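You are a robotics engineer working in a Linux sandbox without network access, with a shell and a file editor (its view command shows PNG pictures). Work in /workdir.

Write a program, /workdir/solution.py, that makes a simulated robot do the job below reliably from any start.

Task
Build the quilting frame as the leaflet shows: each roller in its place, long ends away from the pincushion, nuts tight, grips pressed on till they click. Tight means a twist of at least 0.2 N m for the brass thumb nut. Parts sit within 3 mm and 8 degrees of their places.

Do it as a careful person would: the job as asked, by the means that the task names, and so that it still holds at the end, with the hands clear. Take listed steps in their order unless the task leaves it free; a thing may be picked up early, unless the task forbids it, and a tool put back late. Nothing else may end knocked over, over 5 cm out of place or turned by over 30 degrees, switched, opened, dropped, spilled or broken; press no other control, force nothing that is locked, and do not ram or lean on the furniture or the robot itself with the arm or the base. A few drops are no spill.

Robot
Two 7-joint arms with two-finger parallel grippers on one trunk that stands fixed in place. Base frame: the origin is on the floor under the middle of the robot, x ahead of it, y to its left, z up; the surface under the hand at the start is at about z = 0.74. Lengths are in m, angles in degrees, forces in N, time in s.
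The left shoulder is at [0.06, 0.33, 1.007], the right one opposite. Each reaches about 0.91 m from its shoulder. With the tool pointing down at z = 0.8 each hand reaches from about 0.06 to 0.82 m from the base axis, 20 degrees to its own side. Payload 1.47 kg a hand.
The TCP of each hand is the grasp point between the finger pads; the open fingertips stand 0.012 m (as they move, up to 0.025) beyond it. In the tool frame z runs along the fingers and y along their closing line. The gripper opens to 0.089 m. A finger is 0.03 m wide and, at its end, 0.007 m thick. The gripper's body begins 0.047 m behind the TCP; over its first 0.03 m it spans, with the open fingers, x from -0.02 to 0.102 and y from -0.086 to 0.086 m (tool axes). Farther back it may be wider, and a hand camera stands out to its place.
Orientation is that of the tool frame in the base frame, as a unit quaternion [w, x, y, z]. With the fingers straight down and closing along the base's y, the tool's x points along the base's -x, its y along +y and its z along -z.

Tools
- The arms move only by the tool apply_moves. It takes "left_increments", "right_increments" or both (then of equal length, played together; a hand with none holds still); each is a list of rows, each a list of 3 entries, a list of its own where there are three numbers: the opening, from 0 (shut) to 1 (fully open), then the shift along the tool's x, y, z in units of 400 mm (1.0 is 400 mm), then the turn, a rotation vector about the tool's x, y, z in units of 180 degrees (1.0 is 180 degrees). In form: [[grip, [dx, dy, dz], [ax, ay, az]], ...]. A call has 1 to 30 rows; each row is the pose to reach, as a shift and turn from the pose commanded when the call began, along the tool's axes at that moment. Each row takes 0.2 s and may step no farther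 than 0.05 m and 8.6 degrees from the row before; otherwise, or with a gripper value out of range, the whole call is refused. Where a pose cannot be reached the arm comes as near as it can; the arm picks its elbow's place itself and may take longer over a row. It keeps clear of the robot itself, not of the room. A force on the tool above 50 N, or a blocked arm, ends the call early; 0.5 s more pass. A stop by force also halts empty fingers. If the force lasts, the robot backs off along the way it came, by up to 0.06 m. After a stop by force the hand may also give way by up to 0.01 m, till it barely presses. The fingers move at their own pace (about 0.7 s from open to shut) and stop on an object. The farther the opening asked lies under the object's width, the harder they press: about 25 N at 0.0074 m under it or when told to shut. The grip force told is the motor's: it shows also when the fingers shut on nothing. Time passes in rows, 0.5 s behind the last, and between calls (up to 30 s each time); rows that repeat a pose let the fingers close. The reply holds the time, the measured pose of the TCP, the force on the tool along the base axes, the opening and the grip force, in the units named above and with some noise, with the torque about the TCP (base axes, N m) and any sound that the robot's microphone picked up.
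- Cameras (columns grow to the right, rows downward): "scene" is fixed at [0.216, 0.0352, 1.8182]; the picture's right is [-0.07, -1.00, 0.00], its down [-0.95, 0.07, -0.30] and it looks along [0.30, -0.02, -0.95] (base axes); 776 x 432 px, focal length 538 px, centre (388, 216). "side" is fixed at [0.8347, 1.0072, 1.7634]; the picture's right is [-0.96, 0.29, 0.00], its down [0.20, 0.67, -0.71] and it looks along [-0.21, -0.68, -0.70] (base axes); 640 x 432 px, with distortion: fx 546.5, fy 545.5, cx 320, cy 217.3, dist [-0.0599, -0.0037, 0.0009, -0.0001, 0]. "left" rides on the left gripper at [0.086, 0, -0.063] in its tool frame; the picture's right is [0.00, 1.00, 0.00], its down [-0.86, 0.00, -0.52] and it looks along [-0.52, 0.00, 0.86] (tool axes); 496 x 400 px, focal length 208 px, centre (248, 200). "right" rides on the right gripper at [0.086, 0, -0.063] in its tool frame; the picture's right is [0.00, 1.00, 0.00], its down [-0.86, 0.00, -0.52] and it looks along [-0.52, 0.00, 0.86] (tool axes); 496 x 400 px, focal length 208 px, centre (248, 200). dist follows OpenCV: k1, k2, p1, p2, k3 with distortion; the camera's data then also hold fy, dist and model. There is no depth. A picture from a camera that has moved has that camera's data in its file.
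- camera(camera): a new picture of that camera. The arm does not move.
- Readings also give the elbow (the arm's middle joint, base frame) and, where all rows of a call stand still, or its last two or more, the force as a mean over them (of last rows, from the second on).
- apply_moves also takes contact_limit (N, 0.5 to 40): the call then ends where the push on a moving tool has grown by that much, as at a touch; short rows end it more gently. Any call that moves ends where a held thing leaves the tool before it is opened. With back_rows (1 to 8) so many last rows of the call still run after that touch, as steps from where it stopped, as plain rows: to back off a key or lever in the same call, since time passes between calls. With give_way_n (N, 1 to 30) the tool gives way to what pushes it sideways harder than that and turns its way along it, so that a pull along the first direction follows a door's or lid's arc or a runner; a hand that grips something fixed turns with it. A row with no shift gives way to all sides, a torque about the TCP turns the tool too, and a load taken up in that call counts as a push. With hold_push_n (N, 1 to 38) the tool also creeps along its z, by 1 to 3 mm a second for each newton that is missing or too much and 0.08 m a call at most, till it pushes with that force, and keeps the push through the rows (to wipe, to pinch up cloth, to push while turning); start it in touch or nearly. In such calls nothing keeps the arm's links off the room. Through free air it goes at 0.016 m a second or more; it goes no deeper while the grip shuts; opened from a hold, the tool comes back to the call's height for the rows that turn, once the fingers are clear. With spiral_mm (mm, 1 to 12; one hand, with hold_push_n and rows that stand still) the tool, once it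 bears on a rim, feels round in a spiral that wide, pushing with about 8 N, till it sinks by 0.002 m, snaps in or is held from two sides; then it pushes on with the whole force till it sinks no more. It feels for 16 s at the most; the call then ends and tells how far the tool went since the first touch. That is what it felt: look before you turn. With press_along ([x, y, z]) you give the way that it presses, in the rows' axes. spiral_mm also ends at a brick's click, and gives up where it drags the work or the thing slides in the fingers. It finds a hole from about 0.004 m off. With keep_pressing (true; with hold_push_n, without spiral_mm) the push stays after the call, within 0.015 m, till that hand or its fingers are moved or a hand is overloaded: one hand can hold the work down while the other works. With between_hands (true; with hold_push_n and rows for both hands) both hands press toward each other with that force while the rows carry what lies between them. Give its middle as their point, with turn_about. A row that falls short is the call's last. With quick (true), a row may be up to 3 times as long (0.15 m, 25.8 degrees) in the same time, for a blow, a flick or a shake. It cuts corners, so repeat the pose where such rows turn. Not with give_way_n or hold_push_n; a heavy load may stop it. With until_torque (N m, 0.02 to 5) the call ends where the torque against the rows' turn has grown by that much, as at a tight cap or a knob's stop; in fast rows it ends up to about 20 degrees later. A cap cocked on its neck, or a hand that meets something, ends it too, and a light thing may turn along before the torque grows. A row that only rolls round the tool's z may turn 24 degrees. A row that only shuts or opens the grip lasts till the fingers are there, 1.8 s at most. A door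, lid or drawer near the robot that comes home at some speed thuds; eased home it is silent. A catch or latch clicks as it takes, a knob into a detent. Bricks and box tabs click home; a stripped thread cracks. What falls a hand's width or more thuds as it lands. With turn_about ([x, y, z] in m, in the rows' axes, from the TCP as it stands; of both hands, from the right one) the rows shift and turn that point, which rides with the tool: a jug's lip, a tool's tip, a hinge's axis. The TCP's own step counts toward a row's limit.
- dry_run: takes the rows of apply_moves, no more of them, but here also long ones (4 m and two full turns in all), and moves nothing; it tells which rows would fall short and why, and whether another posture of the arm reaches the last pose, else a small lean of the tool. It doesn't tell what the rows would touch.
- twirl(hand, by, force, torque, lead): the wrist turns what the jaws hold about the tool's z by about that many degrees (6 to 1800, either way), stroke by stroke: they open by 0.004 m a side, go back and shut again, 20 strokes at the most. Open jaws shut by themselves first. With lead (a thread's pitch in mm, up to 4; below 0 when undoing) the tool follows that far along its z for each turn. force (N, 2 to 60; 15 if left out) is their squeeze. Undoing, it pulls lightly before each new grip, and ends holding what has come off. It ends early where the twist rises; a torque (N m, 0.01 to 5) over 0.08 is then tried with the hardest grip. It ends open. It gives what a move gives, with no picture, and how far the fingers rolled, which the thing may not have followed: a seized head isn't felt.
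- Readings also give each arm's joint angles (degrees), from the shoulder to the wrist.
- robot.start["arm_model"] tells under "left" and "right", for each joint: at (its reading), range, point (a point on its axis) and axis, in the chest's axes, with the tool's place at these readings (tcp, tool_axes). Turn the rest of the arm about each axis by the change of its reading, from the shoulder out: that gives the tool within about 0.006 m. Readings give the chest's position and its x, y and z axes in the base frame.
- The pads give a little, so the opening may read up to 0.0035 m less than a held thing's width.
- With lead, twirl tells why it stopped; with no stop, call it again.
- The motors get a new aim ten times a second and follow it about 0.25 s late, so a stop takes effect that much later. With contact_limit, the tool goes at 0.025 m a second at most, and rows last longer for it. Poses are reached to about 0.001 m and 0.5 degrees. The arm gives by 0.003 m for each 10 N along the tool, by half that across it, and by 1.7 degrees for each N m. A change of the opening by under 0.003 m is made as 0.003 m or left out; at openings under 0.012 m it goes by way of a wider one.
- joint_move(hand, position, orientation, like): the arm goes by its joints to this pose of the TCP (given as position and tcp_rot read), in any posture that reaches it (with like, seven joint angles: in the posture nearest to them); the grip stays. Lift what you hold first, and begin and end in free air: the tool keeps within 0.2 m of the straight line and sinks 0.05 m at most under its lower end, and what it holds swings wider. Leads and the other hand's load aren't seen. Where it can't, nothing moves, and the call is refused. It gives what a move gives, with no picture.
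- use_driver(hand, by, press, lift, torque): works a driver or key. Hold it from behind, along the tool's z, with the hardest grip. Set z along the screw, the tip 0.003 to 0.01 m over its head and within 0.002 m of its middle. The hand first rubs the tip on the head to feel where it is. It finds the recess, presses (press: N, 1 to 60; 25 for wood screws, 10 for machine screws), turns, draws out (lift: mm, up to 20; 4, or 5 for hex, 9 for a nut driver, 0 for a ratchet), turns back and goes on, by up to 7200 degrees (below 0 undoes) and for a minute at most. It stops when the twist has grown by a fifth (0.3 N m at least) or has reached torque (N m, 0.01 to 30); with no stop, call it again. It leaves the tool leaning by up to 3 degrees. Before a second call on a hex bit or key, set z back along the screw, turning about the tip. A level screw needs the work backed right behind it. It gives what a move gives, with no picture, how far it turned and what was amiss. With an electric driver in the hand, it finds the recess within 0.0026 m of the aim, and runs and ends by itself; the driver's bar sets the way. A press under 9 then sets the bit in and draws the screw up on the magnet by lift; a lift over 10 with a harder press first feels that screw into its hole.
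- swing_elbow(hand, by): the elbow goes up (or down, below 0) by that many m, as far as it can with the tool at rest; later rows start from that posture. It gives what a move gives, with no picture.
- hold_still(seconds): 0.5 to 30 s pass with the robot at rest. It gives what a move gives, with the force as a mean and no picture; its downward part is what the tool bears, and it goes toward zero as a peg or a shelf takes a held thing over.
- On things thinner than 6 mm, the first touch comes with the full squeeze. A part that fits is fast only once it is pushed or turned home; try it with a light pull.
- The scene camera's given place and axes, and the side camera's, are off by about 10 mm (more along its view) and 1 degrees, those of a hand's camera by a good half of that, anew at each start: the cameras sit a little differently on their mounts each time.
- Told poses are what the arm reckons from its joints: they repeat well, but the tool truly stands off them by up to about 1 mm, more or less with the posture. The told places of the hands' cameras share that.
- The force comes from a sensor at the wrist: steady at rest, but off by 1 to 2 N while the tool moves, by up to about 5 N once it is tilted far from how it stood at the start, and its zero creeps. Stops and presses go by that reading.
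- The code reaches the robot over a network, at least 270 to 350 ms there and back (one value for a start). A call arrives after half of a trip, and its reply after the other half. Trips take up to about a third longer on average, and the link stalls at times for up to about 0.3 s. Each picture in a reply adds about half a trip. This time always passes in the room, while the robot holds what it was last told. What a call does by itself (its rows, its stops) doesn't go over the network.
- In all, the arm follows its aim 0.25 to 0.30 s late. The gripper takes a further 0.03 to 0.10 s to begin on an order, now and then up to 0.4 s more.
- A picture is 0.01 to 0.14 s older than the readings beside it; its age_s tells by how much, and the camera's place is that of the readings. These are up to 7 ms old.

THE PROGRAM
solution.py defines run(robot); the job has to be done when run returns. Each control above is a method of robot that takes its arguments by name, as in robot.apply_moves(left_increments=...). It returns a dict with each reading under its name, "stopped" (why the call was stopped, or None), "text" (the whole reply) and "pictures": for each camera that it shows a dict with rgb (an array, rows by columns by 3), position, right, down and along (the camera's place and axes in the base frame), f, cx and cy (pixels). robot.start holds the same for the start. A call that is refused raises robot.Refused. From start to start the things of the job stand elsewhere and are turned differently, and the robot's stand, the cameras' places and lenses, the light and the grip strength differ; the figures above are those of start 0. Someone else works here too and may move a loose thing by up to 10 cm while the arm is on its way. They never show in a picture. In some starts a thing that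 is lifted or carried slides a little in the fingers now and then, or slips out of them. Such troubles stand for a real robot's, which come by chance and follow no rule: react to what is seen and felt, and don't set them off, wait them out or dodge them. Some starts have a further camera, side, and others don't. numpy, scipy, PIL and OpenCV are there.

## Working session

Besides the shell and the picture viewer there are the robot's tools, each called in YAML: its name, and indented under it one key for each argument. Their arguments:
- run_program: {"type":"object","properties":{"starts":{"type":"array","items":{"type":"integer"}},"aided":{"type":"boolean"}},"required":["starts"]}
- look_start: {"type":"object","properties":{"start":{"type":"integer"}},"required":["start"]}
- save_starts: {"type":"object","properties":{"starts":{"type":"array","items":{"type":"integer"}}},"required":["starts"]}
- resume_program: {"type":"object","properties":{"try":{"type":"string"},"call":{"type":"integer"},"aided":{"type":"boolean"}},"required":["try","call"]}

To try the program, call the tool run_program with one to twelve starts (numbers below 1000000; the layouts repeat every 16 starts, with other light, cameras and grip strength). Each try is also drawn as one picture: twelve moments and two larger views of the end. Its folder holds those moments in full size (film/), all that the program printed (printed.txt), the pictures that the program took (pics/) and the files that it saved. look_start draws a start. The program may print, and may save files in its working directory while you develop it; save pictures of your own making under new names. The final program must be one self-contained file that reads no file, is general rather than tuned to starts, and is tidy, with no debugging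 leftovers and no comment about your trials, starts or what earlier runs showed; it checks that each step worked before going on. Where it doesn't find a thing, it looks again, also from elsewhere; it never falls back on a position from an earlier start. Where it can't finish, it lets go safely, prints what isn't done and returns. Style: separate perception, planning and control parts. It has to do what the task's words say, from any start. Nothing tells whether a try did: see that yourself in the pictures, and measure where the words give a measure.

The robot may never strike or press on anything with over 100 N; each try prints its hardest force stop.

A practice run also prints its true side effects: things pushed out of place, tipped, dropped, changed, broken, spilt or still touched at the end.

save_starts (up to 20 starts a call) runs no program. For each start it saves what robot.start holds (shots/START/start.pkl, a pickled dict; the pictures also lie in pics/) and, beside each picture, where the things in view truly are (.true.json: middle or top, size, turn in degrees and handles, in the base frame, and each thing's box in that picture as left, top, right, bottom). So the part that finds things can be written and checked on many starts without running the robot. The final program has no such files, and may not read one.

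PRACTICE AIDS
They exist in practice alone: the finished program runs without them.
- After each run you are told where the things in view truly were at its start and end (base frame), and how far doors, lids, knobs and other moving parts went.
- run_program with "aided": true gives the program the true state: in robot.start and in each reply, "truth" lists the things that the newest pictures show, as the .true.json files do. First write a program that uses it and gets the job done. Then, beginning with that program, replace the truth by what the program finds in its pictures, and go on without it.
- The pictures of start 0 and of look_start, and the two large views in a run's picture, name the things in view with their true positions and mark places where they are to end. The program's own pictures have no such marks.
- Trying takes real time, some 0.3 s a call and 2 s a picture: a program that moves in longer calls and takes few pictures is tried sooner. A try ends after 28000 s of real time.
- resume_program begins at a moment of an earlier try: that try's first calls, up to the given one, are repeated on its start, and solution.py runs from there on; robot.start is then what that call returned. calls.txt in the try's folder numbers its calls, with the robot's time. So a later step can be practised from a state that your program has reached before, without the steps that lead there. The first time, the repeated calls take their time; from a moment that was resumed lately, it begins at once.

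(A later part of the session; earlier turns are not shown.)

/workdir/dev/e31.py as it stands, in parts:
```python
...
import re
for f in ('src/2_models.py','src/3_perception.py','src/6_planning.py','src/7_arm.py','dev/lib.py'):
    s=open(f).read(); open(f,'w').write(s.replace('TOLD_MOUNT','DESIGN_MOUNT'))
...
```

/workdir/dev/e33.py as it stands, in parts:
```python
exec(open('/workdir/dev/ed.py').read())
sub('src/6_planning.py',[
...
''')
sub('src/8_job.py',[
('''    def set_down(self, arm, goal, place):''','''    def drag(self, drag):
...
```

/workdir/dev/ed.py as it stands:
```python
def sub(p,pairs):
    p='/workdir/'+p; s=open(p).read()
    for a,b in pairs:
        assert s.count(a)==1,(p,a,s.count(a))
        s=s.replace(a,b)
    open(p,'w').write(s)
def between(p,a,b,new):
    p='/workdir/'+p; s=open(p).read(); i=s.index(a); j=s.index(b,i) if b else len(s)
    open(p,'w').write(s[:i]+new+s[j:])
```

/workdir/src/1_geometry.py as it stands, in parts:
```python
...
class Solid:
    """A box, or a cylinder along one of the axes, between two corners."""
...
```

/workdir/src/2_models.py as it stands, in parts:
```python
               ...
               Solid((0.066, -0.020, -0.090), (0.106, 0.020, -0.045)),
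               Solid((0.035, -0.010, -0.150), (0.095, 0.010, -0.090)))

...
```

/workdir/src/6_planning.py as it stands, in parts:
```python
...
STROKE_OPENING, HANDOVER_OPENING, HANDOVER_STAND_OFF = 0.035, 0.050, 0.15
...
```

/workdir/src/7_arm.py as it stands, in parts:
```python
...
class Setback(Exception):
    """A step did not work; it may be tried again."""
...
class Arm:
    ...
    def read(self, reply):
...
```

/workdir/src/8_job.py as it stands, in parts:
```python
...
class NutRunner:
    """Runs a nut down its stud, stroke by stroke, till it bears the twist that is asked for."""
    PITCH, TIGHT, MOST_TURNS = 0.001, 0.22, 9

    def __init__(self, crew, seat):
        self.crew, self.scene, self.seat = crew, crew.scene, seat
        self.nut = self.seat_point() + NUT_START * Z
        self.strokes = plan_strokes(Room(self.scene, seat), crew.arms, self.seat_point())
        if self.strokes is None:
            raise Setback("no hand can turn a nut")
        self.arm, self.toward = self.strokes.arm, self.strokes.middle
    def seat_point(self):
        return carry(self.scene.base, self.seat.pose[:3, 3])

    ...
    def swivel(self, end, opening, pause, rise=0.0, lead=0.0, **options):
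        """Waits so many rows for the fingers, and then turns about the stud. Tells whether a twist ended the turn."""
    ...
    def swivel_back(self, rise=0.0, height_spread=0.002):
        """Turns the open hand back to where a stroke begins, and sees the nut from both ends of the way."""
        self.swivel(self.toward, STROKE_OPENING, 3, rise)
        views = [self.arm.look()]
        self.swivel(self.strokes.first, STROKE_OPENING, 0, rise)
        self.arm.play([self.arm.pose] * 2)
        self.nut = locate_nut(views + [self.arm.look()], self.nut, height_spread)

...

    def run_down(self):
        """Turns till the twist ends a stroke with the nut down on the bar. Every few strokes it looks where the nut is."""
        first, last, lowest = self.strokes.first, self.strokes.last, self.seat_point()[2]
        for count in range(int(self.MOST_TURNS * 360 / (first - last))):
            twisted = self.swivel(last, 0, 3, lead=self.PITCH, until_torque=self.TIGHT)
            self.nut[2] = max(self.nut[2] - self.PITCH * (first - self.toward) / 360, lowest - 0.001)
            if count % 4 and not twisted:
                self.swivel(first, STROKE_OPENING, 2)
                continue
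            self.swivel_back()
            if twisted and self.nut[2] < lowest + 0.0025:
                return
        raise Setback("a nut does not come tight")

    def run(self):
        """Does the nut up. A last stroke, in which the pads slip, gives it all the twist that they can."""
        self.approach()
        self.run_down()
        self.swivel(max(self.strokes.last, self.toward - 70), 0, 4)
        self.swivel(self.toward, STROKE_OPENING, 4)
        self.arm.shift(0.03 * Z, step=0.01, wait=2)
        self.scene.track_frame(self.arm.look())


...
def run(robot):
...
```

```bash
cd /workdir && sed -n 330,580p src/6_planning.py; cat dev/plan.py dev/tight.py
```

```text
                bound = cost + max(near_cost, far_cost)
                onward = Visit(pose @ taking, bound, HANDOVER_OPENING, inverse(taking), 0, above, far)
                best = Visit(tool, bound, held.kind.width + 0.02, held.pose, 0, tool, joints, onward)
    return best


def needs_righting(kind, goal):
    return bool(kind.fallen and goal.seat)


def plan_place(room, arm, held, goal, bound=40):
    if needs_righting(held.kind, goal):
        return plan_handover(room, arm, held, bound)
    return reachable(room, arm, held.kind, possible_places(room, held.kind, held.pose, goal), bound)


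def plan_transfer(room, arms, part, goal, keep=None, picks=None):
    """The best way for one of the arms to take a part and put it at a goal, or None."""
    best, bound = None, 60
    askew = goal.seat and not part.kind.fallen and not room.scene.lies_flat(part)
    for group in possible_picks(room, part) if picks is None else picks:
        if min(visit.cost for visit in group) + 1 > bound:
            break
        placeable = needs_righting(part.kind, goal) or possible_places(room, part.kind, group[0].hold, goal)
        for arm in arms if placeable else ():
            pick = reachable(room, arm, part.kind, group, bound - 0.5, keep)
            place = pick and plan_place(room, arm, Part(part.kind, pick.hold), goal, bound - pick.cost)
            if place:
                bound = pick.cost + place.cost
                best = Transfer(arm, part, goal, pick, place, bound + ASKEW_COST * bool(askew))
    return best


def free_spots(room, kind, rest, near):
    """Poses on the mat, well apart and the nearest to a point first, where a part can be set down."""
    scene, points, spots = room.scene, np.float32(part_points(kind)), []
    for x, y, yaw in itertools.product(np.arange(-0.13, 0.14, 0.02), np.arange(-0.38, 0.39, 0.02), np.arange(0, max(rest.period, 1), 90)):
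        pose = make_pose(ORIGIN, scene.mat[:3, :3] @ turn(Z, yaw) @ rest.rotation)
        offsets = carry(pose, points - kind.middle)
        pose[:3, 3] = carry(scene.mat, (x, y, 0)) * (1, 1, 0) + (MAT - offsets[:, 2].min()) * Z - pose[:3, :3] @ kind.middle
        spots.append((norm(pose[:2, 3] - near[:2]), pose))
    chosen = []
    for _, pose in sorted(spots, key=lambda spot: spot[0]):
        placed = carry(pose, points[::3])
        like_another = any(gap(pose, other)[0] < 0.05 and gap(pose, other)[1] < 20 for other in chosen)
        if like_another or not scene.over_mat(placed, -0.012).all() or scene.misses_near(pose[:3, 3]):
            continue
        if room.heights[room.grid.cells(np.r_[placed, placed + 0.008 * pose[:3, 1], placed - 0.008 * pose[:3, 1]])][:, -1].max() < MAT + 0.003:
            chosen.append(pose)
            yield pose


def spots_for(room, kind, y, count, rests=None):
    """Free spots near the mat's front edge, for the usual way of lying first. Onto its side a part may fall a little way."""
    near = carry(room.scene.mat, (-0.1, 0, 0)) * (1, 0, 1) + y * Y
    for rest in rests or [rest for rest in kind.rests if not rest.lift][:1 if kind.long else 2]:
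        drop = 0.016 if abs(rest.rotation[2, 2]) < 0.1 else 0.003
        yield from (Goal(pose, drop) for pose in itertools.islice(free_spots(room, kind, rest, near), count))


def plan_put_away(room, arm, origins):
    """A goal and a visit for the held part: a free spot, else the place that it came from, else a spot to drop it just as it is."""
    kind, y = arm.held.kind, arm.pose[1, 3]
    as_held = [Rest(tool_rotation(0, tilt) @ arm.held.pose[:3, :3]) for tilt in (0, 25)]
    drops = (replace(goal, drop=0.02) for goal in spots_for(room, kind, y, 16, as_held))
    for goals in (spots_for(room, kind, y, 16), [Goal(origin, 0.01) for origin in origins], drops):
        plans = ((goal, plan_place(room, arm, arm.held, goal)) for goal in goals)
        plans = list(itertools.islice((plan for plan in plans if plan[1]), 4))
        if plans:
            return min(plans, key=lambda plan: plan[1].cost)
    return None


def plan_relay(room, arms, part, goal):
    """A way to get a part to a free spot from which it can go on to its goal, or None."""
    picks, found = possible_picks(room, part), []
    for spot in spots_for(room, part.kind, goal.pose[1, 3] / 3, 12 if part.kind.long else 40) if picks else ():
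        transfer = plan_transfer(room, arms, part, spot, picks=picks)
        onward = transfer and plan_transfer(room, arms, Part(part.kind, spot.pose), goal)
        if onward:
            found.append(replace(transfer, cost=transfer.cost + onward.cost + 3))
        if len(found) == 3:
            break
    return min(found, key=lambda transfer: transfer.cost, default=None)


def plan_aside(scene, arms, part, away_from=None):
    """A way to move a part, just as it lies, to a free spot well away from another part or from where it is; or None."""
    room = Room(scene, part)
    picks, least = possible_picks(room, part), 0.14 if away_from else 0.05
    spots = spots_for(room, part.kind, scene.mat[1, 3], 20, [Rest(part.pose[:3, :3])]) if picks else ()
    spots = (replace(spot, drop=0.005) for spot in spots if gap(spot.pose, (away_from or part).pose)[0] > least)
    return next(filter(None, (plan_transfer(room, arms, part, spot, picks=picks) for spot in spots)), None)


def plan_clearing(scene, arms, part):
    """A way to move a neighbour away that keeps the hands from a part, or None."""
    def distance(other):
        return norm(other.middle() - part.middle())

    def choice(*without):
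        return sum(map(len, possible_picks(Room(scene, part, *without), part)))

    near, now = sorted((other for other in scene.loose if other is not part and distance(other) < 0.13), key=distance), choice()
    return next(filter(None, (plan_aside(scene, arms, other, part) for other in near if choice(other) > 1.5 * now)), None)


def plan_drag(scene, arms, part):
    """A way to draw a part out from beside something, toward where there is most room; or None."""
    room, points = Room(scene, part), carry(part.pose, part_points(part.kind))

    def crowding(way):
        track = np.concatenate([points + share * DRAG_LENGTH * way for share in (0.2, 0.5, 1, 1.5)])
        blocked = room.heights[room.grid.cells(track)] > points[:, 2].min() + 0.004
        return blocked.mean() + (not scene.over_table(part.middle() + DRAG_LENGTH * way, -0.01))

    way = min((turn(Z, angle) @ X for angle in range(0, 360, 15)), key=crowding)
    top, visits = points[points[:, 2] > points[:, 2].max() - 0.001].mean(0), []
    for toward, tilt, ahead in itertools.product(range(0, 360, 45), (0, -12, 12, -24, 24), (-0.005, 0, 0.005, 0.009)):
        rotation = tool_rotation(heading(way) + toward, tilt)
        tool = make_pose(top + ahead * way - tip_length(0) * rotation[:, 2], rotation)
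        raised, narrow = room.squeeze([tool, shifted(tool, DRAG_LENGTH * way)], 0)
        if raised.max() < 0.001 and not (toward % 180 and ahead > 0.005):
            cost = narrow[0] / 2 + 300 * ahead + (tilt / 10) ** 2 + 2 * bool(toward % 180)
            visits.append(Visit(tool, cost + 2, 0, inverse(tool) @ part.pose))
    goal = Goal(shifted(part.pose, DRAG_LENGTH * way))
    drags = [Drag(arm, part, goal, visit, None, visit.cost) for arm in arms if (visit := reachable(room, arm, part.kind, visits, 40))]
    return min(drags, key=lambda drag: drag.cost, default=None)


def plan_next(scene, arms, seats):
    """The next transfer toward filling some seats, or None. Parts from the left go to seats on the left, and go first."""
    options = []
    for kind in dict.fromkeys(seat.kind for seat in seats):
        parts = sorted((part for part in scene.loose if part.kind.upright is kind), key=lambda part: -part.middle()[1])
        goals = sorted((seat_goal(scene, seat) for seat in seats if seat.kind is kind), key=lambda goal: -goal.pose[1, 3])
        for (i, part), (j, goal) in itertools.product(enumerate(parts), enumerate(goals)):
            options.append((scene.misses_near(part.middle()) + (i != j) / 2, part, goal))
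    options = [option[1:] for option in sorted(options, key=lambda option: option[0])]
    best = None
    for planner, count, good_enough in ((plan_transfer, 8, 9), (plan_relay, 3, 18)):
        for part, goal in options[:count]:
            if best is None or best.cost > good_enough:
                transfer = planner(Room(scene, part), arms, part, goal)
                best = transfer if transfer and (best is None or transfer.cost < best.cost) else best
    fallbacks = (planner(scene, arms, part) for planner in (plan_clearing, plan_aside, plan_drag) for part in dict(options))
    return best or next(filter(None, fallbacks), None)


def aligned(tool, held, target):
    """The tool's pose, turned as little as can be, with the held part at a target."""
    axis = 0 if held.kind.long else 2
    now, wanted = tool[:3, :3] @ held.pose[:3, axis], target[:3, axis]
    rotation = shortest_turn(now, wanted * np.sign(now @ wanted)) @ tool[:3, :3]
    return make_pose(carry(target, held.kind.middle) - rotation @ carry(held.pose, held.kind.middle), rotation)


def first_look(tool, held, way):
    """A pose over a seat, with the part just higher than the studs and so far aside that it does not hide them."""
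    if held.kind is GRIPS:
        aside = 0.03 * way
    elif held.kind in (CHEEKS, BARS):
        aside = 0.017 * tool[:3, 1]
    else:
        aside = -0.022 * unit(np.cross(tool[:3, 1], -Z)) * (held.kind in (LEGS, NUTS))
    lowest = carry(tool, np.r_[carry(held.pose, part_points(held.kind)), hand_points(held.kind.width)])[:, 2].min()
    return shifted(tool, aside + (MAT + STUD_TOP + 0.008 - lowest) * Z)


def plan_home(room, arm):
    """A posture out of the other arm's way."""
    poses = [make_pose((0.33, y * arm.kinematics.outward, 1.08), tool_rotation(0, 10)) for y in (0.42, 0.38, 0.34, 0.30, 0.26)]
    postures = [room.posture(arm, pose) for pose in poses if room.free_space(pose[:3, 3]) > 0.17]
    return min(((cost + 0.3 * k, joints) for k, (cost, joints) in enumerate(postures)), key=lambda option: option[0])[1]


def plan_look(room, arm, point, toward, height):
    """The cost, the pose and the posture with which a hand camera sees a point from a height above it."""
    options = []
    for swing, tilt in itertools.product((0, 25, -25, 50, -50, 80, -80), (31, 20, 10, 0)):
        rotation = tool_rotation(toward + swing, tilt)
        sight = rotation @ DESIGN_MOUNT[:3, 2]
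        pose = make_pose(point + sight * height / sight[2] - rotation @ DESIGN_MOUNT[:3, 3], rotation)
        cost, joints = room.posture(arm, pose, arm.joints, 150)
        blocked = room.lifts([pose], hand_points(FULL_OPENING))[0, -1] > -0.02
        options.append((cost + abs(swing) / 40 + (31 - tilt) / 15 + IMPOSSIBLE * blocked, pose, joints))
    return min(options, key=lambda option: option[0])


@dataclass
class Strokes:
    """An arm, the lean of its fingers, and the headings between which it turns a nut."""
    arm: object
    tilt: float
    first: float
    last: float
    middle: float
    joints: np.ndarray  # at the middle heading


def plan_strokes(room, arms, nut):
    """The strokes with the widest arc, or None."""
    best, best_merit = None, 25
    headings = np.arange(-180, 180, 8)
    for tilt in (0, 15, 30, 40):
        tools = [stroke_pose(nut, toward, tilt) for toward in headings]
        raised, narrow = room.squeeze(tools, STROKE_OPENING)
        for arm in arms:
            postures = [room.posture(arm, tool) if up < 0.001 else (IMPOSSIBLE, None) for tool, up in zip(tools, raised)]
            seed = int(np.argmin([cost for cost, _ in postures] + narrow))
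            if postures[seed][0] > 6:
                continue
            ends = []
            for way in (1, -1):
                k, joints = 0, postures[seed][1]
                while abs(k) < 21 and raised[(seed + k + way) % len(tools)] < 0.001:
                    cost, onward = room.posture(arm, tools[(seed + k + way) % len(tools)], joints, 12)
                    if cost > 6:
                        break
                    k, joints = k + way, onward
                ends.append(headings[seed] + 8 * k)
            first = min(ends[0], max(headings[seed] + LONGEST_STROKE / 2, ends[1] + LONGEST_STROKE))
            ends = first, max(ends[1], first - LONGEST_STROKE)
            merit = (ends[0] - ends[1]) * (1 - tilt / 200) * (1.0 if arm.side == "left" else 0.85)
            if merit > best_merit:
                best, best_merit = Strokes(arm, tilt, *ends, headings[seed], postures[seed][1]), merit
        if best_merit > 110:
            break
    return best


def stroke_pose(nut, toward, tilt):
    """The tool's pose on a nut, with the lowest corner of the pads just above the nut's foot."""
    rotation = tool_rotation(toward, tilt)
    tool = make_pose(nut + NUTS.bite * Z, rotation) @ make_pose((0.008 * min(1, tilt / 25), 0, -tip_length(NUTS.width)))
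    corner = carry(tool, (-0.016, 0, tip_length(NUTS.width)))
    return shifted(tool, rotation[:, 2] * (nut[2] + 0.0025 - corner[2]) / rotation[2, 2])


def plan_backstop(room, arm, roller):
    """The pose and posture in which shut fingers stand a little way behind a roller's short end."""
    options, along = [], roller[:3, 0]
    for lean, half in itertools.product((0, 10, -10, 20, -20, 30, -30), (180, 0)):
        rotation = turn(along, lean) @ tool_rotation(heading(along) + half)
        tip = carry(roller, (-SHORT_END - 0.016 - 0.012, 0, 0)) + 0.007 * rotation[:, 2]
        tool = make_pose(tip - tip_length(0) * rotation[:, 2], rotation)
        raised, narrow = room.squeeze([tool], 0)
        if raised[0] < 0.001:
            options.append(Visit(tool, narrow[0] + (lean / 15) ** 2 + (half == 0), 0, make_pose(-0.05 * Z)))
    return reachable(room, arm, NUTS, options, 30)
exec(open('/workdir/dev/det.py').read().split("if __name__")[0])
class FakeRobot:
    Refused=Exception
    def __init__(s,st): s.start=load(f'/workdir/shots/{st}/start.pkl')
def scene_for(s):
    M=load('dev/mounts.pkl'); run=f'runs/005_start{s}'
    V={n:View(load(f'{run}/{n}.pkl'),M[run,'left' if 'left' in n else 'right'],0.0888,n[:4]) for n in ('left0','right0','leftc0','leftc1','leftc2','rightc0','rightc1','left1','right1')}
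    sc=Scene(); sc.find_mat([V['left0'],V['right0']]); sc.find_base([V['left0'],V['right0']]); sc.find_parts(list(V.values())); return sc
def d(v): return f"h{heading(np.cross(v.tool[:3,1],-Z)):.0f} t{tilt_of(v.tool):.0f} c{v.cost:.1f}"
def dry(sc,s):
    B=Crew(FakeRobot(s),sc); B.steps=leaflet_steps(); out=[]
    for arm in B.arms[::-1]: arm.home=plan_home(Room(sc),arm); arm.joints=arm.home
    for seats in B.steps:
        n=0
        while (op:=[x for x in seats if x not in sc.filled]) and n<9:
            t0=time.time(); n+=1
            tr=plan_next(sc,B.arms,op)
            if tr is None: out.append(f'FAIL {op[0].kind.name}'); sc.filled.append(op[0]); continue
            part,goal=tr.part,tr.goal
            arm=tr.arm; r1=Room(sc).route(arm,tr.pick.joints); arm.joints=tr.pick.joints; sc.loose.remove(part); arm.held=Part(part.kind,tr.pick.hold); r2=Room(sc).route(arm,tr.place.joints); arm.held=None; arm.joints=tr.place.joints
            r3=Room(sc).route(arm,arm.home); 
            extra=''
            if part.kind is GRIPS and goal.seat:
                arm.engaged=True; bs=plan_backstop(Room(sc),arm.other,sc.base@make_pose((ROLLER_X,goal.seat.pose[1,3],AXLE_Z))); arm.engaged=False; extra=f' bs{bs.cost:.1f}' if bs else ' NO BACKSTOP'
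            arm.joints=arm.home
            routes=''.join(str(len(r)) if r else 'X' for r in (r1,r2,r3))
            out.append(f"{part.kind.name[:5]}{'' if goal.seat else ' RELAY'} {arm.side[0]} {d(tr.pick)} > {d(tr.place)}{'' if routes=='111' else ' R'+routes}{extra} {time.time()-t0:.0f}s")
            sc.filled.append(goal.seat) if goal.seat else sc.loose.append(Part(part.kind,goal.pose))
        if seats[0].kind is NUTS:
            for seat in seats:
                st=plan_strokes(Room(sc,seat),B.arms,carry(sc.base,seat.pose[:3,3])); out.append(f'strokes {st.arm.side[0]} t{st.tilt} {st.first}..{st.last}' if st else 'NO STROKES')
    print(s,sc.base[:2,3].round(3),' | '.join(out),flush=True)
if __name__=='__main__':
    for s in map(int,sys.argv[1:]): dry(scene_for(s),s)
import glob,re,sys,numpy as np
rows=[]
for f in sorted(glob.glob(f'runs/{sys.argv[1]}_start*/log.txt')):
    L=[l for l in open(f) if 'camera' not in l]
    for i,l in enumerate(L):
        if l.startswith(' TIGHT'):
            T=lambda s: eval(re.search(r'T=(\[.*?\])',s).group(1))
            A=[x for x in L[max(0,i-14):i] if ' T=' in x]
            stop=[x for x in A if 'torque grew' in x]
            y=[re.search(r'yaw (-?[\d.]+)',x) for x in [x for x in L[i-8:i] if x.startswith(' NUT')][-1:]+[l]]
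            near=abs(eval(re.search(r'mine (\[.*?\])',l).group(1))[0])<5 and abs(eval(re.search(r'mine (\[.*?\])',l).group(1))[1])<5 if 'mine' in l else False
            turn=(float(y[1].group(1))-float(y[0].group(1))+180)%360-180 if near and len(y)==2 and all(y) else None
            rows.append((round(T(A[-3])[2]-T(A[-2])[2],2),T(stop[-1])[2] if stop else None,turn,f[5:-8]))
rows.sort(key=lambda r:-r[0]); print(len(rows)); print(*rows[:14],sep='\n'); print(np.percentile([r[0] for r in rows],[0,10,50,90,100])); print(np.percentile([r[1] for r in rows if r[1] is not None],[0,10,50,90,100])); print(sorted(r[2] for r in rows if r[2] is not None)[:12])
```

```bash
cd /workdir && cp -r src bak/src_028 && cat dev/trace.py | head -120 && grep -n "TIGHT\|torque grew" runs/028_start200/log.txt | cut -c1-300
```

```text
import traceback as _tb
_ROBOT = []
def _d(v): return f"h{heading(np.cross(v.tool[:3,1],-Z)):.0f} t{tilt_of(v.tool):.0f} c{v.cost:.1f} up{v.raised*1000:.1f}"
def _mm(p): return (np.asarray(p) * 1000).round(1).tolist()
def _truth(name, near):
    c = [t for t in (_ROBOT[0].truth or []) if name in t['name']]
    if not c: return ''
    t = min(c, key=lambda t: norm(np.array(t['centre']) - near))
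    return f" TRUTH-mine {_mm(np.array(t['centre']) - near)} tilt {t.get('tilt')} yaw {t.get('yaw')}"
def _wrap(cls, name, after=None, before=None):
    f = getattr(cls, name) if cls else globals()[name]
    def g(*a, **k):
        if before: log(before(*a, **k))
        t0 = _tm.process_time()
        r = f(*a, **k)
        if after: log(after(r, *a, **k), f'cpu{_tm.process_time() - t0:.1f}' if _tm.process_time() - t0 > 1.5 else '')
        return r
    setattr(cls, name, g) if cls else globals().__setitem__(name, g)
def _part(p): return f"{p.kind.name}{_roll(p.kind) or ''} {_mm(p.middle())} tilt{angle_between(p.pose[:3,2],Z):.0f} s{p.score:.2f}"
_JOB = []
def _roll(k): return round(norm(turn_vector(k.fallen[1][:3, :3]))) if k.fallen else 0
def _save():
    b = _JOB[0]; n = _ROBOT[0].n; arms = b.crew.arms
    _pk.dump(dict(mat=b.scene.mat, base=b.scene.base, rack=b.scene.rack, mounts={a.side: (a.mount.pose, a.mount.on_hand, a.mount.in_room) for a in arms}, homes={a.side: a.home for a in arms},
                  filled=[(i, j) for i, seats in enumerate(b.steps) for j, s in enumerate(seats) if s in b.scene.filled], tight=[b.steps[4].index(s) for s in b.tight],
                  loose=[(KINDS.index(p.kind.upright), p.pose, p.score, _roll(p.kind)) for p in b.scene.loose], arm_model=_ROBOT[0].start['arm_model']), open(f's{n:04d}.pkl', 'wb'))
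    return f'STATE {n}'
_wrap(Job, 'build', before=lambda b: _JOB.append(b) or 'BUILD')
_wrap(Scout, 'survey', lambda r, b: f"SURVEY base {_mm(b.scene.base[:3,3])} {heading(b.scene.base[:3,0]):.1f} missing { {k.name: b.scene.missing(k) for k in KINDS if b.scene.missing(k)} } mounts {[(_mm(a.mount.pose[:3,3] - DESIGN_MOUNT[:3,3]), _mm(a.mount.on_hand), _mm(a.mount.in_room)) for a in b.crew.arms]}")
_wrap(None, 'plan_next', lambda r, *a: 'CHOOSE None' if r is None else f"CHOOSE {_part(r.part)} {'seat' + str(_mm(r.goal.seat.pose[:2,3])) if r.goal.seat else 'RELAY' if r.place else 'DRAG'} {r.arm.side} {_d(r.pick)} > {r.place and _d(r.place)}", lambda *a: _save())
_wrap(Porter, 'take', lambda r, b, tr: f" TOOK {_part(tr.part)} place {_d(r)}")
_wrap(Fitter, 'aim', lambda r, b, arm, seat: f" AIM {_mm(r[:3,3])} base {_mm(b.scene.base[:2,3])} {heading(b.scene.base[:3,0]):.2f} seat-base {_mm(carry(r @ arm.held.pose, arm.held.kind.middle) - carry(b.scene.base @ seat.pose, arm.held.kind.middle))}")
_wrap(None, 'held_pose', lambda r, view, held: f" HELD shift {_mm(carry(r, held.kind.middle) - carry(held.pose, held.kind.middle))} turn {turn_vector(r[:3,:3] @ held.pose[:3,:3].T).round(1)}")
_wrap(Fitter, 'feel_in', lambda r, arm, tool, *a: f" FELT offset(tool) {_mm(tool[:3,:3].T @ (r[:3,3] - tool[:3,3]))} n={_ROBOT[0].n}")
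Fitter.feel_in = staticmethod(Fitter.feel_in)
_wrap(Scene, 'height_over_seat', lambda r, sc, view, seat: f" HEIGHT {seat.kind.name} {None if r is None else round(r * 1000, 1)}" + _truth(seat.kind.name.split()[-1], carry(sc.base @ seat.pose, seat.kind.shape.middle())))
_wrap(None, 'locate_nut', lambda r, views, guess, hs: f" NUT {_mm(r)} {'(not seen)' if r is guess else ''}" + _truth('nut', r + 0.0075 * Z))
_wrap(None, 'plan_strokes', lambda r, *a: f"STROKES {r and (r.arm.side, r.tilt, int(r.first), int(r.last))}", lambda *a: _save())
_wrap(NutRunner, 'run', lambda r, b: f" TIGHT" + _truth('nut', b.nut + 0.0075 * Z))
_wrap(Examination, 'best', lambda r, e, yaw, known=None: f"  EXAM {e.kind.name} at {_mm(e.point)} -> {r and _part(r)}" + (_truth(e.kind.name.split()[-1], r.middle()) if r else ''))
_wrap(Porter, 'hand_over', before=lambda b, arm, g: f"HANDOVER {arm.side} {_mm(g.tool[:3,3])} c{g.cost:.1f}")
_wrap(Porter, 'put_away', before=lambda b, arm: f"PUT AWAY {arm.side} {arm.held.kind.name}")
_wrap(Crew, 'look_at', before=lambda b, point, *a, **k: f" LOOK {_mm(point)}")
_print = print
def print(*a, **k):
    log('PRINT', *a) if 'file' not in k else None
    _print(*a, **k)
_run = run
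def run(robot):
    _ROBOT.append(Proxy(robot))
    try:
        if 'arm_model' not in robot.start: return _resume(_ROBOT[0])
        _run(_ROBOT[0])
    except Exception:
        log(_tb.format_exc()); _print(_tb.format_exc()[-600:])
    log('END cpu', _tm.process_time())
def _resume(robot):
    cfg = open('/workdir/dev/resume.txt').read().split()
    S = _pk.load(open(cfg[0], 'rb')); robot.n = int(cfg[0][-8:-4])
    robot.start = dict(robot.start, arm_model=S['arm_model'])
    if 'left_position' not in robot.start: robot.start = dict(robot.hold_still(seconds=0.5), arm_model=S['arm_model'])
    def survey(scout):
        b = _JOB[0]; sc = b.scene; sc.mat, sc.base, sc.rack = S['mat'], S['base'], S['rack']
        sc.filled = [b.steps[i][j] for i, j in S['filled']]; sc.loose = [Part(fallen_over(KINDS[k], r), p, s) for k, p, s, r in S['loose']]
        b.tight = [b.steps[4][j] for j in S['tight']]
        for a in b.crew.arms: a.mount, a.home, a.asked_opening = Mount(*S['mounts'][a.side]) if isinstance(S['mounts'][a.side], tuple) else Mount(S['mounts'][a.side]), S['homes'][a.side], a.opening
    Scout.survey = survey
    exec(' '.join(cfg[1:]), globals())
    _run(robot)
    log('END cpu', _tm.process_time())
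628:  #448 t=906.0 apply l 12 {'quick': True, 'until_torque': 0.22} p=[634.1, 118.5, 878.4] o=25.2 g=27.8 F=[-0.1, 0.1, -0.3] T=[-0.03, -0.01, -0.19] STOP stopped in row 12 (left hand): the torque grew by the amount asked; the commanded pose is now the measured one  
639: TIGHT TRUTH-mine [-0.0, -0.4, -0.2] tilt 0 yaw 75.0 
695:  #507 t=1034.6 apply l 12 {'quick': True, 'until_torque': 0.22} p=[478.2, 118.5, 877.8] o=25.2 g=28.1 F=[-0.6, 1.0, -0.3] T=[0.0, -0.03, -0.16] STOP stopped in row 12 (left hand): the torque grew by the amount asked; the commanded pose is now the measured one  
706: TIGHT TRUTH-mine [0.2, -0.7, -0.0] tilt 0 yaw -36.0 
757:  #561 t=1147.0 apply r 12 {'quick': True, 'until_torque': 0.22} p=[634.8, -101.4, 878.5] o=25.2 g=27.5 F=[0.1, -0.9, 1.1] T=[-0.02, 0.01, 0.01] STOP stopped in row 10 (right hand): the torque grew by the amount asked; the commanded pose is now the measured one  
768: TIGHT TRUTH-mine [0.2, 0.8, 1.4] tilt 0 yaw -86.0 
834:  #629 t=1296.0 apply l 12 {'quick': True, 'until_torque': 0.22} p=[477.9, -100.8, 877.1] o=25.2 g=27.8 F=[-0.9, 0.7, -0.3] T=[0.04, -0.04, -0.11] STOP stopped in row 5 (left hand): the torque grew by the amount asked; the commanded pose is now the measured one  
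845: TIGHT TRUTH-mine [157.8, 0.5, 2.9] tilt 0 yaw -86.0 
```

```bash
cd /workdir && sed -n 708,770p runs/028_start200/log.txt | cut -c1-260
```

```text
STROKES ('right', 0, 120, -48) 
  #517 t=1050.2 apply l 2  p=[477.7, 119.1, 919.5] o=35.6 g=0.0 F=[0.0, 0.2, -0.5] T=[-0.02, 0.01, -0.02]   
  #518 t=1051.9 apply l 2  p=[477.8, 119.0, 919.4] o=88.8 g=0.0 F=[0.0, 0.1, -0.5] T=[-0.02, -0.01, -0.02]   
  #519 t=1054.8 joint l   p=[329.9, 419.9, 1080.6] o=88.8 g=0.0 F=[0.0, 0.0, -0.3] T=[-0.02, -0.01, -0.01]   [1, -48, -14, 138, -9, 79, -9]
  #520 t=1057.5 joint r   p=[634.7, -99.6, 918.2] o=88.8 g=0.1 F=[0.1, -0.8, 0.2] T=[0.14, 0.03, 0.0]   [20, 32, 2, 82, -1, 67, -13]
  #521 t=1059.0 apply r 3  p=[635.4, -100.5, 905.4] o=34.9 g=0.0 F=[-0.2, -1.2, 0.3] T=[0.19, 0.0, 0.0]   
  #522 camera right
  #523 t=1060.8 apply r 1 {'quick': True} p=[635.2, -101.9, 905.6] o=34.9 g=0.0 F=[0.2, -0.9, 0.5] T=[0.15, 0.05, 0.01]   
  #524 t=1062.5 apply r 4 {'quick': True} p=[635.1, -101.8, 905.6] o=34.9 g=0.1 F=[0.1, -0.6, 0.6] T=[0.1, 0.04, 0.01]   
  #525 camera right
  #526 t=1064.9 apply r 5 {'quick': True} p=[634.9, -101.6, 905.3] o=34.9 g=0.0 F=[-0.1, -1.0, 0.2] T=[0.17, 0.02, -0.01]   
  #527 t=1066.2 apply r 2  p=[634.6, -102.2, 904.8] o=34.9 g=0.0 F=[0.4, -0.7, 0.3] T=[0.12, 0.08, 0.0]   
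  #528 camera right
 NUT [634.6, -101.1, 856.9]  TRUTH-mine [0.4, 0.1, 0.6] tilt 0 yaw 151.0 
  #529 t=1067.9 apply r 1  p=[635.1, -100.7, 905.8] o=34.9 g=0.1 F=[-0.2, -0.9, 0.6] T=[0.16, 0.0, 0.0]   
  #530 t=1069.8 apply r 5 {'contact_limit': 4} p=[634.7, -101.1, 882.9] o=34.9 g=0.0 F=[0.2, -0.7, 0.6] T=[0.11, 0.06, -0.01]   
  #531 t=1073.2 apply r 12 {'quick': True, 'until_torque': 0.22} p=[635.2, -101.6, 883.0] o=26.0 g=27.8 F=[-0.3, -3.2, 0.4] T=[0.19, 0.05, 0.03]   
  #532 t=1075.1 apply r 4 {'quick': True} p=[635.0, -100.6, 883.0] o=34.9 g=0.0 F=[0.3, -0.9, 0.5] T=[0.14, 0.07, 0.0]   
  #533 camera right
  #534 t=1078.3 apply r 9 {'quick': True} p=[634.3, -101.4, 881.8] o=34.9 g=0.0 F=[0.1, -0.8, 0.4] T=[0.13, 0.03, 0.0]   
  #535 t=1079.6 apply r 2  p=[634.4, -101.3, 882.0] o=34.9 g=0.1 F=[0.0, -0.8, 0.3] T=[0.15, 0.03, 0.0]   
  #536 camera right
 NUT [634.9, -100.8, 856.6]  TRUTH-mine [0.1, -0.2, 0.9] tilt 0 yaw -18.0 
  #537 t=1084.7 apply r 12 {'quick': True, 'until_torque': 0.22} p=[634.7, -101.7, 882.0] o=25.2 g=28.4 F=[1.0, -0.2, 0.6] T=[0.1, 0.04, -0.03]   
  #538 t=1088.8 apply r 11 {'quick': True} p=[634.5, -101.4, 883.8] o=35.1 g=0.0 F=[-0.2, -0.8, 0.3] T=[0.13, 0.0, 0.0]   
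  #539 t=1092.5 apply r 12 {'quick': True, 'until_torque': 0.22} p=[634.7, -101.5, 882.8] o=25.6 g=28.1 F=[0.3, -0.9, 0.6] T=[0.15, 0.09, 0.01]   
  #540 t=1096.0 apply r 11 {'quick': True} p=[634.8, -101.8, 882.4] o=34.4 g=0.0 F=[0.7, -0.1, 0.6] T=[0.03, 0.14, -0.02]   
  #541 t=1099.7 apply r 12 {'quick': True, 'until_torque': 0.22} p=[634.4, -100.9, 882.2] o=25.6 g=28.1 F=[-0.3, -0.9, 0.6] T=[0.1, 0.17, -0.03]   
  #542 t=1103.0 apply r 11 {'quick': True} p=[635.2, -101.7, 882.7] o=35.6 g=0.1 F=[0.0, -0.8, 0.1] T=[0.15, 0.05, 0.01]   
  #543 t=1106.5 apply r 12 {'quick': True, 'until_torque': 0.22} p=[634.7, -101.1, 882.3] o=25.2 g=27.6 F=[-0.2, -0.1, 3.3] T=[0.1, 0.07, 0.02]   
  #544 t=1108.4 apply r 4 {'quick': True} p=[635.2, -101.5, 882.2] o=35.1 g=0.0 F=[0.2, -0.6, 0.4] T=[0.11, 0.06, 0.0]   
  #545 camera right
  #546 t=1111.6 apply r 9 {'quick': True} p=[634.6, -100.8, 880.6] o=35.1 g=0.1 F=[0.5, -1.1, 1.0] T=[0.18, 0.1, 0.0]   
  #547 t=1112.8 apply r 2  p=[634.8, -100.7, 880.7] o=35.1 g=0.1 F=[0.3, -1.0, 0.7] T=[0.18, 0.07, 0.0]   
  #548 camera right
 NUT [634.7, -100.8, 854.7]  TRUTH-mine [0.3, -0.2, 0.8] tilt 0 yaw 31.0 
  #549 t=1116.7 apply r 12 {'quick': True, 'until_torque': 0.22} p=[635.3, -101.5, 880.5] o=26.0 g=28.1 F=[-0.6, -2.9, 1.0] T=[0.19, -0.06, -0.01]   
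  #550 t=1120.0 apply r 11 {'quick': True} p=[635.0, -100.9, 880.5] o=34.9 g=0.1 F=[0.4, -0.9, 0.2] T=[0.15, 0.08, 0.0]   
  #551 t=1123.7 apply r 12 {'quick': True, 'until_torque': 0.22} p=[635.7, -102.1, 879.9] o=25.2 g=28.3 F=[2.8, -1.0, 1.0] T=[0.09, 0.0, 0.02]   
  #552 t=1127.0 apply r 11 {'quick': True} p=[635.0, -101.3, 880.1] o=35.1 g=0.1 F=[0.1, -0.5, 0.8] T=[0.1, 0.04, -0.01]   
  #553 t=1130.5 apply r 12 {'quick': True, 'until_torque': 0.22} p=[635.4, -101.6, 879.7] o=25.6 g=28.1 F=[0.2, -2.4, 0.5] T=[0.12, 0.06, -0.03]   
  #554 t=1133.8 apply r 11 {'quick': True} p=[634.4, -100.3, 879.8] o=34.4 g=0.0 F=[0.2, -0.6, 0.3] T=[0.11, 0.08, -0.01]   
  #555 t=1137.2 apply r 12 {'quick': True, 'until_torque': 0.22} p=[635.3, -101.5, 879.0] o=25.6 g=28.7 F=[0.6, -2.5, 0.6] T=[0.16, 0.01, 0.03]   
  #556 t=1139.1 apply r 4 {'quick': True} p=[635.1, -100.8, 878.8] o=35.6 g=0.1 F=[0.3, -0.7, 0.4] T=[0.11, 0.08, 0.01]   
  #557 camera right
  #558 t=1142.4 apply r 9 {'quick': True} p=[634.6, -101.2, 878.8] o=35.6 g=0.1 F=[-0.2, -0.9, 0.5] T=[0.14, 0.01, 0.01]   
  #559 t=1143.7 apply r 2  p=[634.4, -101.1, 878.7] o=35.6 g=0.1 F=[0.1, -1.0, 0.3] T=[0.17, 0.04, 0.0]   
  #560 camera right
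 NUT [634.8, -100.8, 852.8]  TRUTH-mine [0.2, -0.2, 0.7] tilt 0 yaw 80.0 
  #561 t=1147.0 apply r 12 {'quick': True, 'until_torque': 0.22} p=[634.8, -101.4, 878.5] o=25.2 g=27.5 F=[0.1, -0.9, 1.1] T=[-0.02, 0.01, 0.01] STOP stopped in row 10 (right hand): the torque grew by the amount asked; the commanded pose is now the measured on
  #562 t=1148.6 apply r 4 {'quick': True} p=[634.7, -101.0, 878.6] o=35.1 g=0.1 F=[0.2, -0.3, 0.7] T=[0.05, 0.06, 0.01]   
  #563 camera right
  #564 t=1151.1 apply r 5 {'quick': True} p=[634.8, -101.0, 878.9] o=35.1 g=0.0 F=[0.0, -0.8, 0.4] T=[0.13, 0.04, -0.01]   
  #565 t=1152.4 apply r 2  p=[634.7, -100.7, 879.4] o=35.1 g=0.1 F=[0.2, -0.9, 0.6] T=[0.14, 0.07, 0.0]   
  #566 camera right
 NUT [634.8, -101.8, 852.1]  TRUTH-mine [0.2, 0.8, 1.4] tilt 0 yaw -16.0 
  #567 t=1155.4 apply r 8 {'quick': True} p=[635.4, -101.1, 879.3] o=25.2 g=27.9 F=[0.0, 1.9, 2.1] T=[0.13, 0.09, 0.01]   
  #568 t=1157.5 apply r 5 {'quick': True} p=[634.8, -101.8, 878.3] o=35.1 g=0.1 F=[0.2, -0.5, 0.6] T=[0.09, 0.06, 0.01]   
  #569 t=1159.7 apply r 6  p=[634.7, -101.9, 908.1] o=35.1 g=0.1 F=[-0.3, -0.5, 0.5] T=[0.08, -0.01, 0.0]   
  #570 camera right
 TIGHT TRUTH-mine [0.2, 0.8, 1.4] tilt 0 yaw -86.0 
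STATE 570
STROKES ('left', 0, 32, -136) 
```

```bash
cd /workdir && python3 - <<'EOF'
exec(open('/workdir/dev/ed.py').read())
between('src/8_job.py','    def run_down(self):','    def run(self):\n        """Does the nut up.','''    def run_down(self):
        """Turns till the twist has ended a stroke with the nut down on the bar, and then a fresh stroke as it begins.

        Every few strokes it looks where the nut is.
        """
        first, last, lowest = self.strokes.first, self.strokes.last, self.seat_point()[2]
        seated = False
        for count in range(int(self.MOST_TURNS * 360 / (first - last))):
            twisted = self.swivel(last, 0, 3, lead=self.PITCH, until_torque=self.TIGHT)
            if twisted and seated and first - self.toward < 60:
                return
            self.nut[2] = max(self.nut[2] - self.PITCH * (first - self.toward) / 360, lowest - 0.001)
            if count % 4 and not twisted:
                self.swivel(first, STROKE_OPENING, 2)
            else:
                self.swivel_back()
            seated = seated or (twisted and self.nut[2] < lowest + 0.0025)
        raise Setback("a nut does not come tight")

''')
sub('src/8_job.py',[('0.001, 0.22, 9','0.001, 0.22, 10'),('self.swivel(max(self.strokes.last, self.toward - 70), 0, 4)','self.swivel(max(self.strokes.last, self.toward - 60), 0, 1)'),
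 ('"""Does the nut up. A last stroke, in which the pads slip, gives it all the twist that they can."""','"""Does the nut up. The last stroke goes on while the pads slip, which gives it all the twist that they can."""')])
sub('src/2_models.py',[('''               Solid((0.035, -0.010, -0.150), (0.095, 0.010, -0.090)))''','''               Solid((0.035, -0.010, -0.150), (0.095, 0.010, -0.090)),
               Solid((-0.056, -0.015, -0.117), (-0.030, 0.015, -0.078)))''')])
EOF
sed -n '/class NutRunner/,/^class Job/p' src/8_job.py | sed -n '44,80p'; cat dev/mkd.sh dev/mk.sh; cat dev/drops.py | head -60
```

```text
            raise FrameLost("the base is not where it was")
        self.nut = self.seat_point() + NUT_START * Z
        self.swivel(max(strokes.last, strokes.first - 90), STROKE_OPENING, 0, rise)
        self.swivel_back(rise, 0.004)
        self.nut[2] = min(self.nut[2], self.seat_point()[2] + NUT_START)
        arm.move(self.pose(self.toward, rise))
        if arm.move(self.pose(self.toward), step=0.005, contact_limit=4) and gap(arm.pose, self.pose(self.toward))[0] > 0.003:
            raise Setback("the hand met something at a nut")

    def run_down(self):
        """Turns till the twist has ended a stroke with the nut down on the bar, and then a fresh stroke as it begins.

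        Every few strokes it looks where the nut is.
        """
        first, last, lowest = self.strokes.first, self.strokes.last, self.seat_point()[2]
        seated = False
        for count in range(int(self.MOST_TURNS * 360 / (first - last))):
            twisted = self.swivel(last, 0, 3, lead=self.PITCH, until_torque=self.TIGHT)
            if twisted and seated and first - self.toward < 60:
                return
            self.nut[2] = max(self.nut[2] - self.PITCH * (first - self.toward) / 360, lowest - 0.001)
            if count % 4 and not twisted:
                self.swivel(first, STROKE_OPENING, 2)
            else:
                self.swivel_back()
            seated = seated or (twisted and self.nut[2] < lowest + 0.0025)
        raise Setback("a nut does not come tight")

    def run(self):
        """Does the nut up. The last stroke goes on while the pads slip, which gives it all the twist that they can."""
        self.approach()
        self.run_down()
        self.swivel(max(self.strokes.last, self.toward - 60), 0, 1)
        self.swivel(self.toward, STROKE_OPENING, 4)
        self.arm.shift(0.03 * Z, step=0.01, wait=2)
        self.scene.track_frame(self.arm.look())

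#!/bin/bash
/workdir/dev/mk.sh /workdir/dev/proxy.py /workdir/dev/trace.py /workdir/dev/drill.py
#!/bin/bash
cd /workdir; cat src/[1-9]*.py "$@" > solution.py; python -m py_compile solution.py
exec(open('/workdir/dev/pl.py').read())
def setup(k):
    run,n,s,i,roll,pose,ri=load('dev/drops.pkl')[k]
    b=restore(f'{run}/s{n:04d}.pkl',s); sc=b.scene; part=sc.loose[i]; part.kind,part.pose=fallen_over(part.kind,roll),pose
    sc.loose=[p for p in sc.loose if p is part or p.kind.upright is not part.kind.upright or norm(p.middle()-part.middle())<0.0]
    seats=[x for ss in b.steps for x in ss if x.kind is part.kind.upright and x not in sc.filled]
    return b,part,seats,ri
def play(k):
    b,part,seats,ri=setup(k); sc=b.scene; out=[]; t0=time.time()
    near=min(((min(np.linalg.norm(carry(p.pose,part_points(p.kind))-q,axis=1).min() for q in carry(part.pose,part_points(part.kind))[::3]),p.kind.name) for p in sc.loose if p is not part),default=(9,''))
    head=f"{k} {part.kind.name}/{ri} at {(part.middle()*1000).round()[:2]} by {near[1] if near[0]<0.007 else 'fixture'}:"
    for _ in range(6):
        tr=plan_next(sc,b.arms,seats)
        if tr is None: out.append('FAIL'); break
        if tr.goal.seat: out.append(f'ok {d(tr.pick)} up{tr.pick.raised*1000:.0f}'); break
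        out.append(f"{type(tr).__name__[0]}:{tr.part.kind.name} {d(tr.pick)} up{tr.pick.raised*1000:.0f} dr{tr.place.raised*1000 if tr.place else 0:.0f}"); tr.part.pose=tr.goal.pose
    else: out.append('FAIL loop')
    print(head,' | '.join(out),f'{time.time()-t0:.0f}s',flush=True)
if __name__=='__main__':
    for k in eval(sys.argv[1]): play(k)
```

```bash
cd /workdir && for s in 132 202 207 209 204 205; do echo == $s; grep -n "PRINT" runs/028_start$s/log.txt | cut -c1-200; done
```

```text
== 132
520:PRINT Setback: the hand did not close on a nut.
986:PRINT Setback: a grip is not where it was.
1007:PRINT Setback: a grip is not where it was.
1138:PRINT Setback: the hand met something over a pincushion.
1174:PRINT The frame is built.
== 202
86:PRINT Setback: the hand did not close on a leg.
1075:PRINT The frame is built.
== 207
385:PRINT Setback: the hand did not close on a bar.
1069:PRINT Setback: the hand met something over a pincushion.
1106:PRINT The frame is built.
== 209
125:PRINT Setback: the hand did not close on a leg.
1032:PRINT The frame is built.
== 204
88:PRINT Setback: the leg slipped out of the left hand.
390:PRINT Setback: the hand met something over a bar.
398:PRINT Setback: a bar is not where it was.
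1149:PRINT The frame is built.
== 205
811:PRINT Setback: the right arm was stopped in row 14 (right hand): the held thing left the tool; the commanded pose is now the measured one.
1121:PRINT The frame is built.
```

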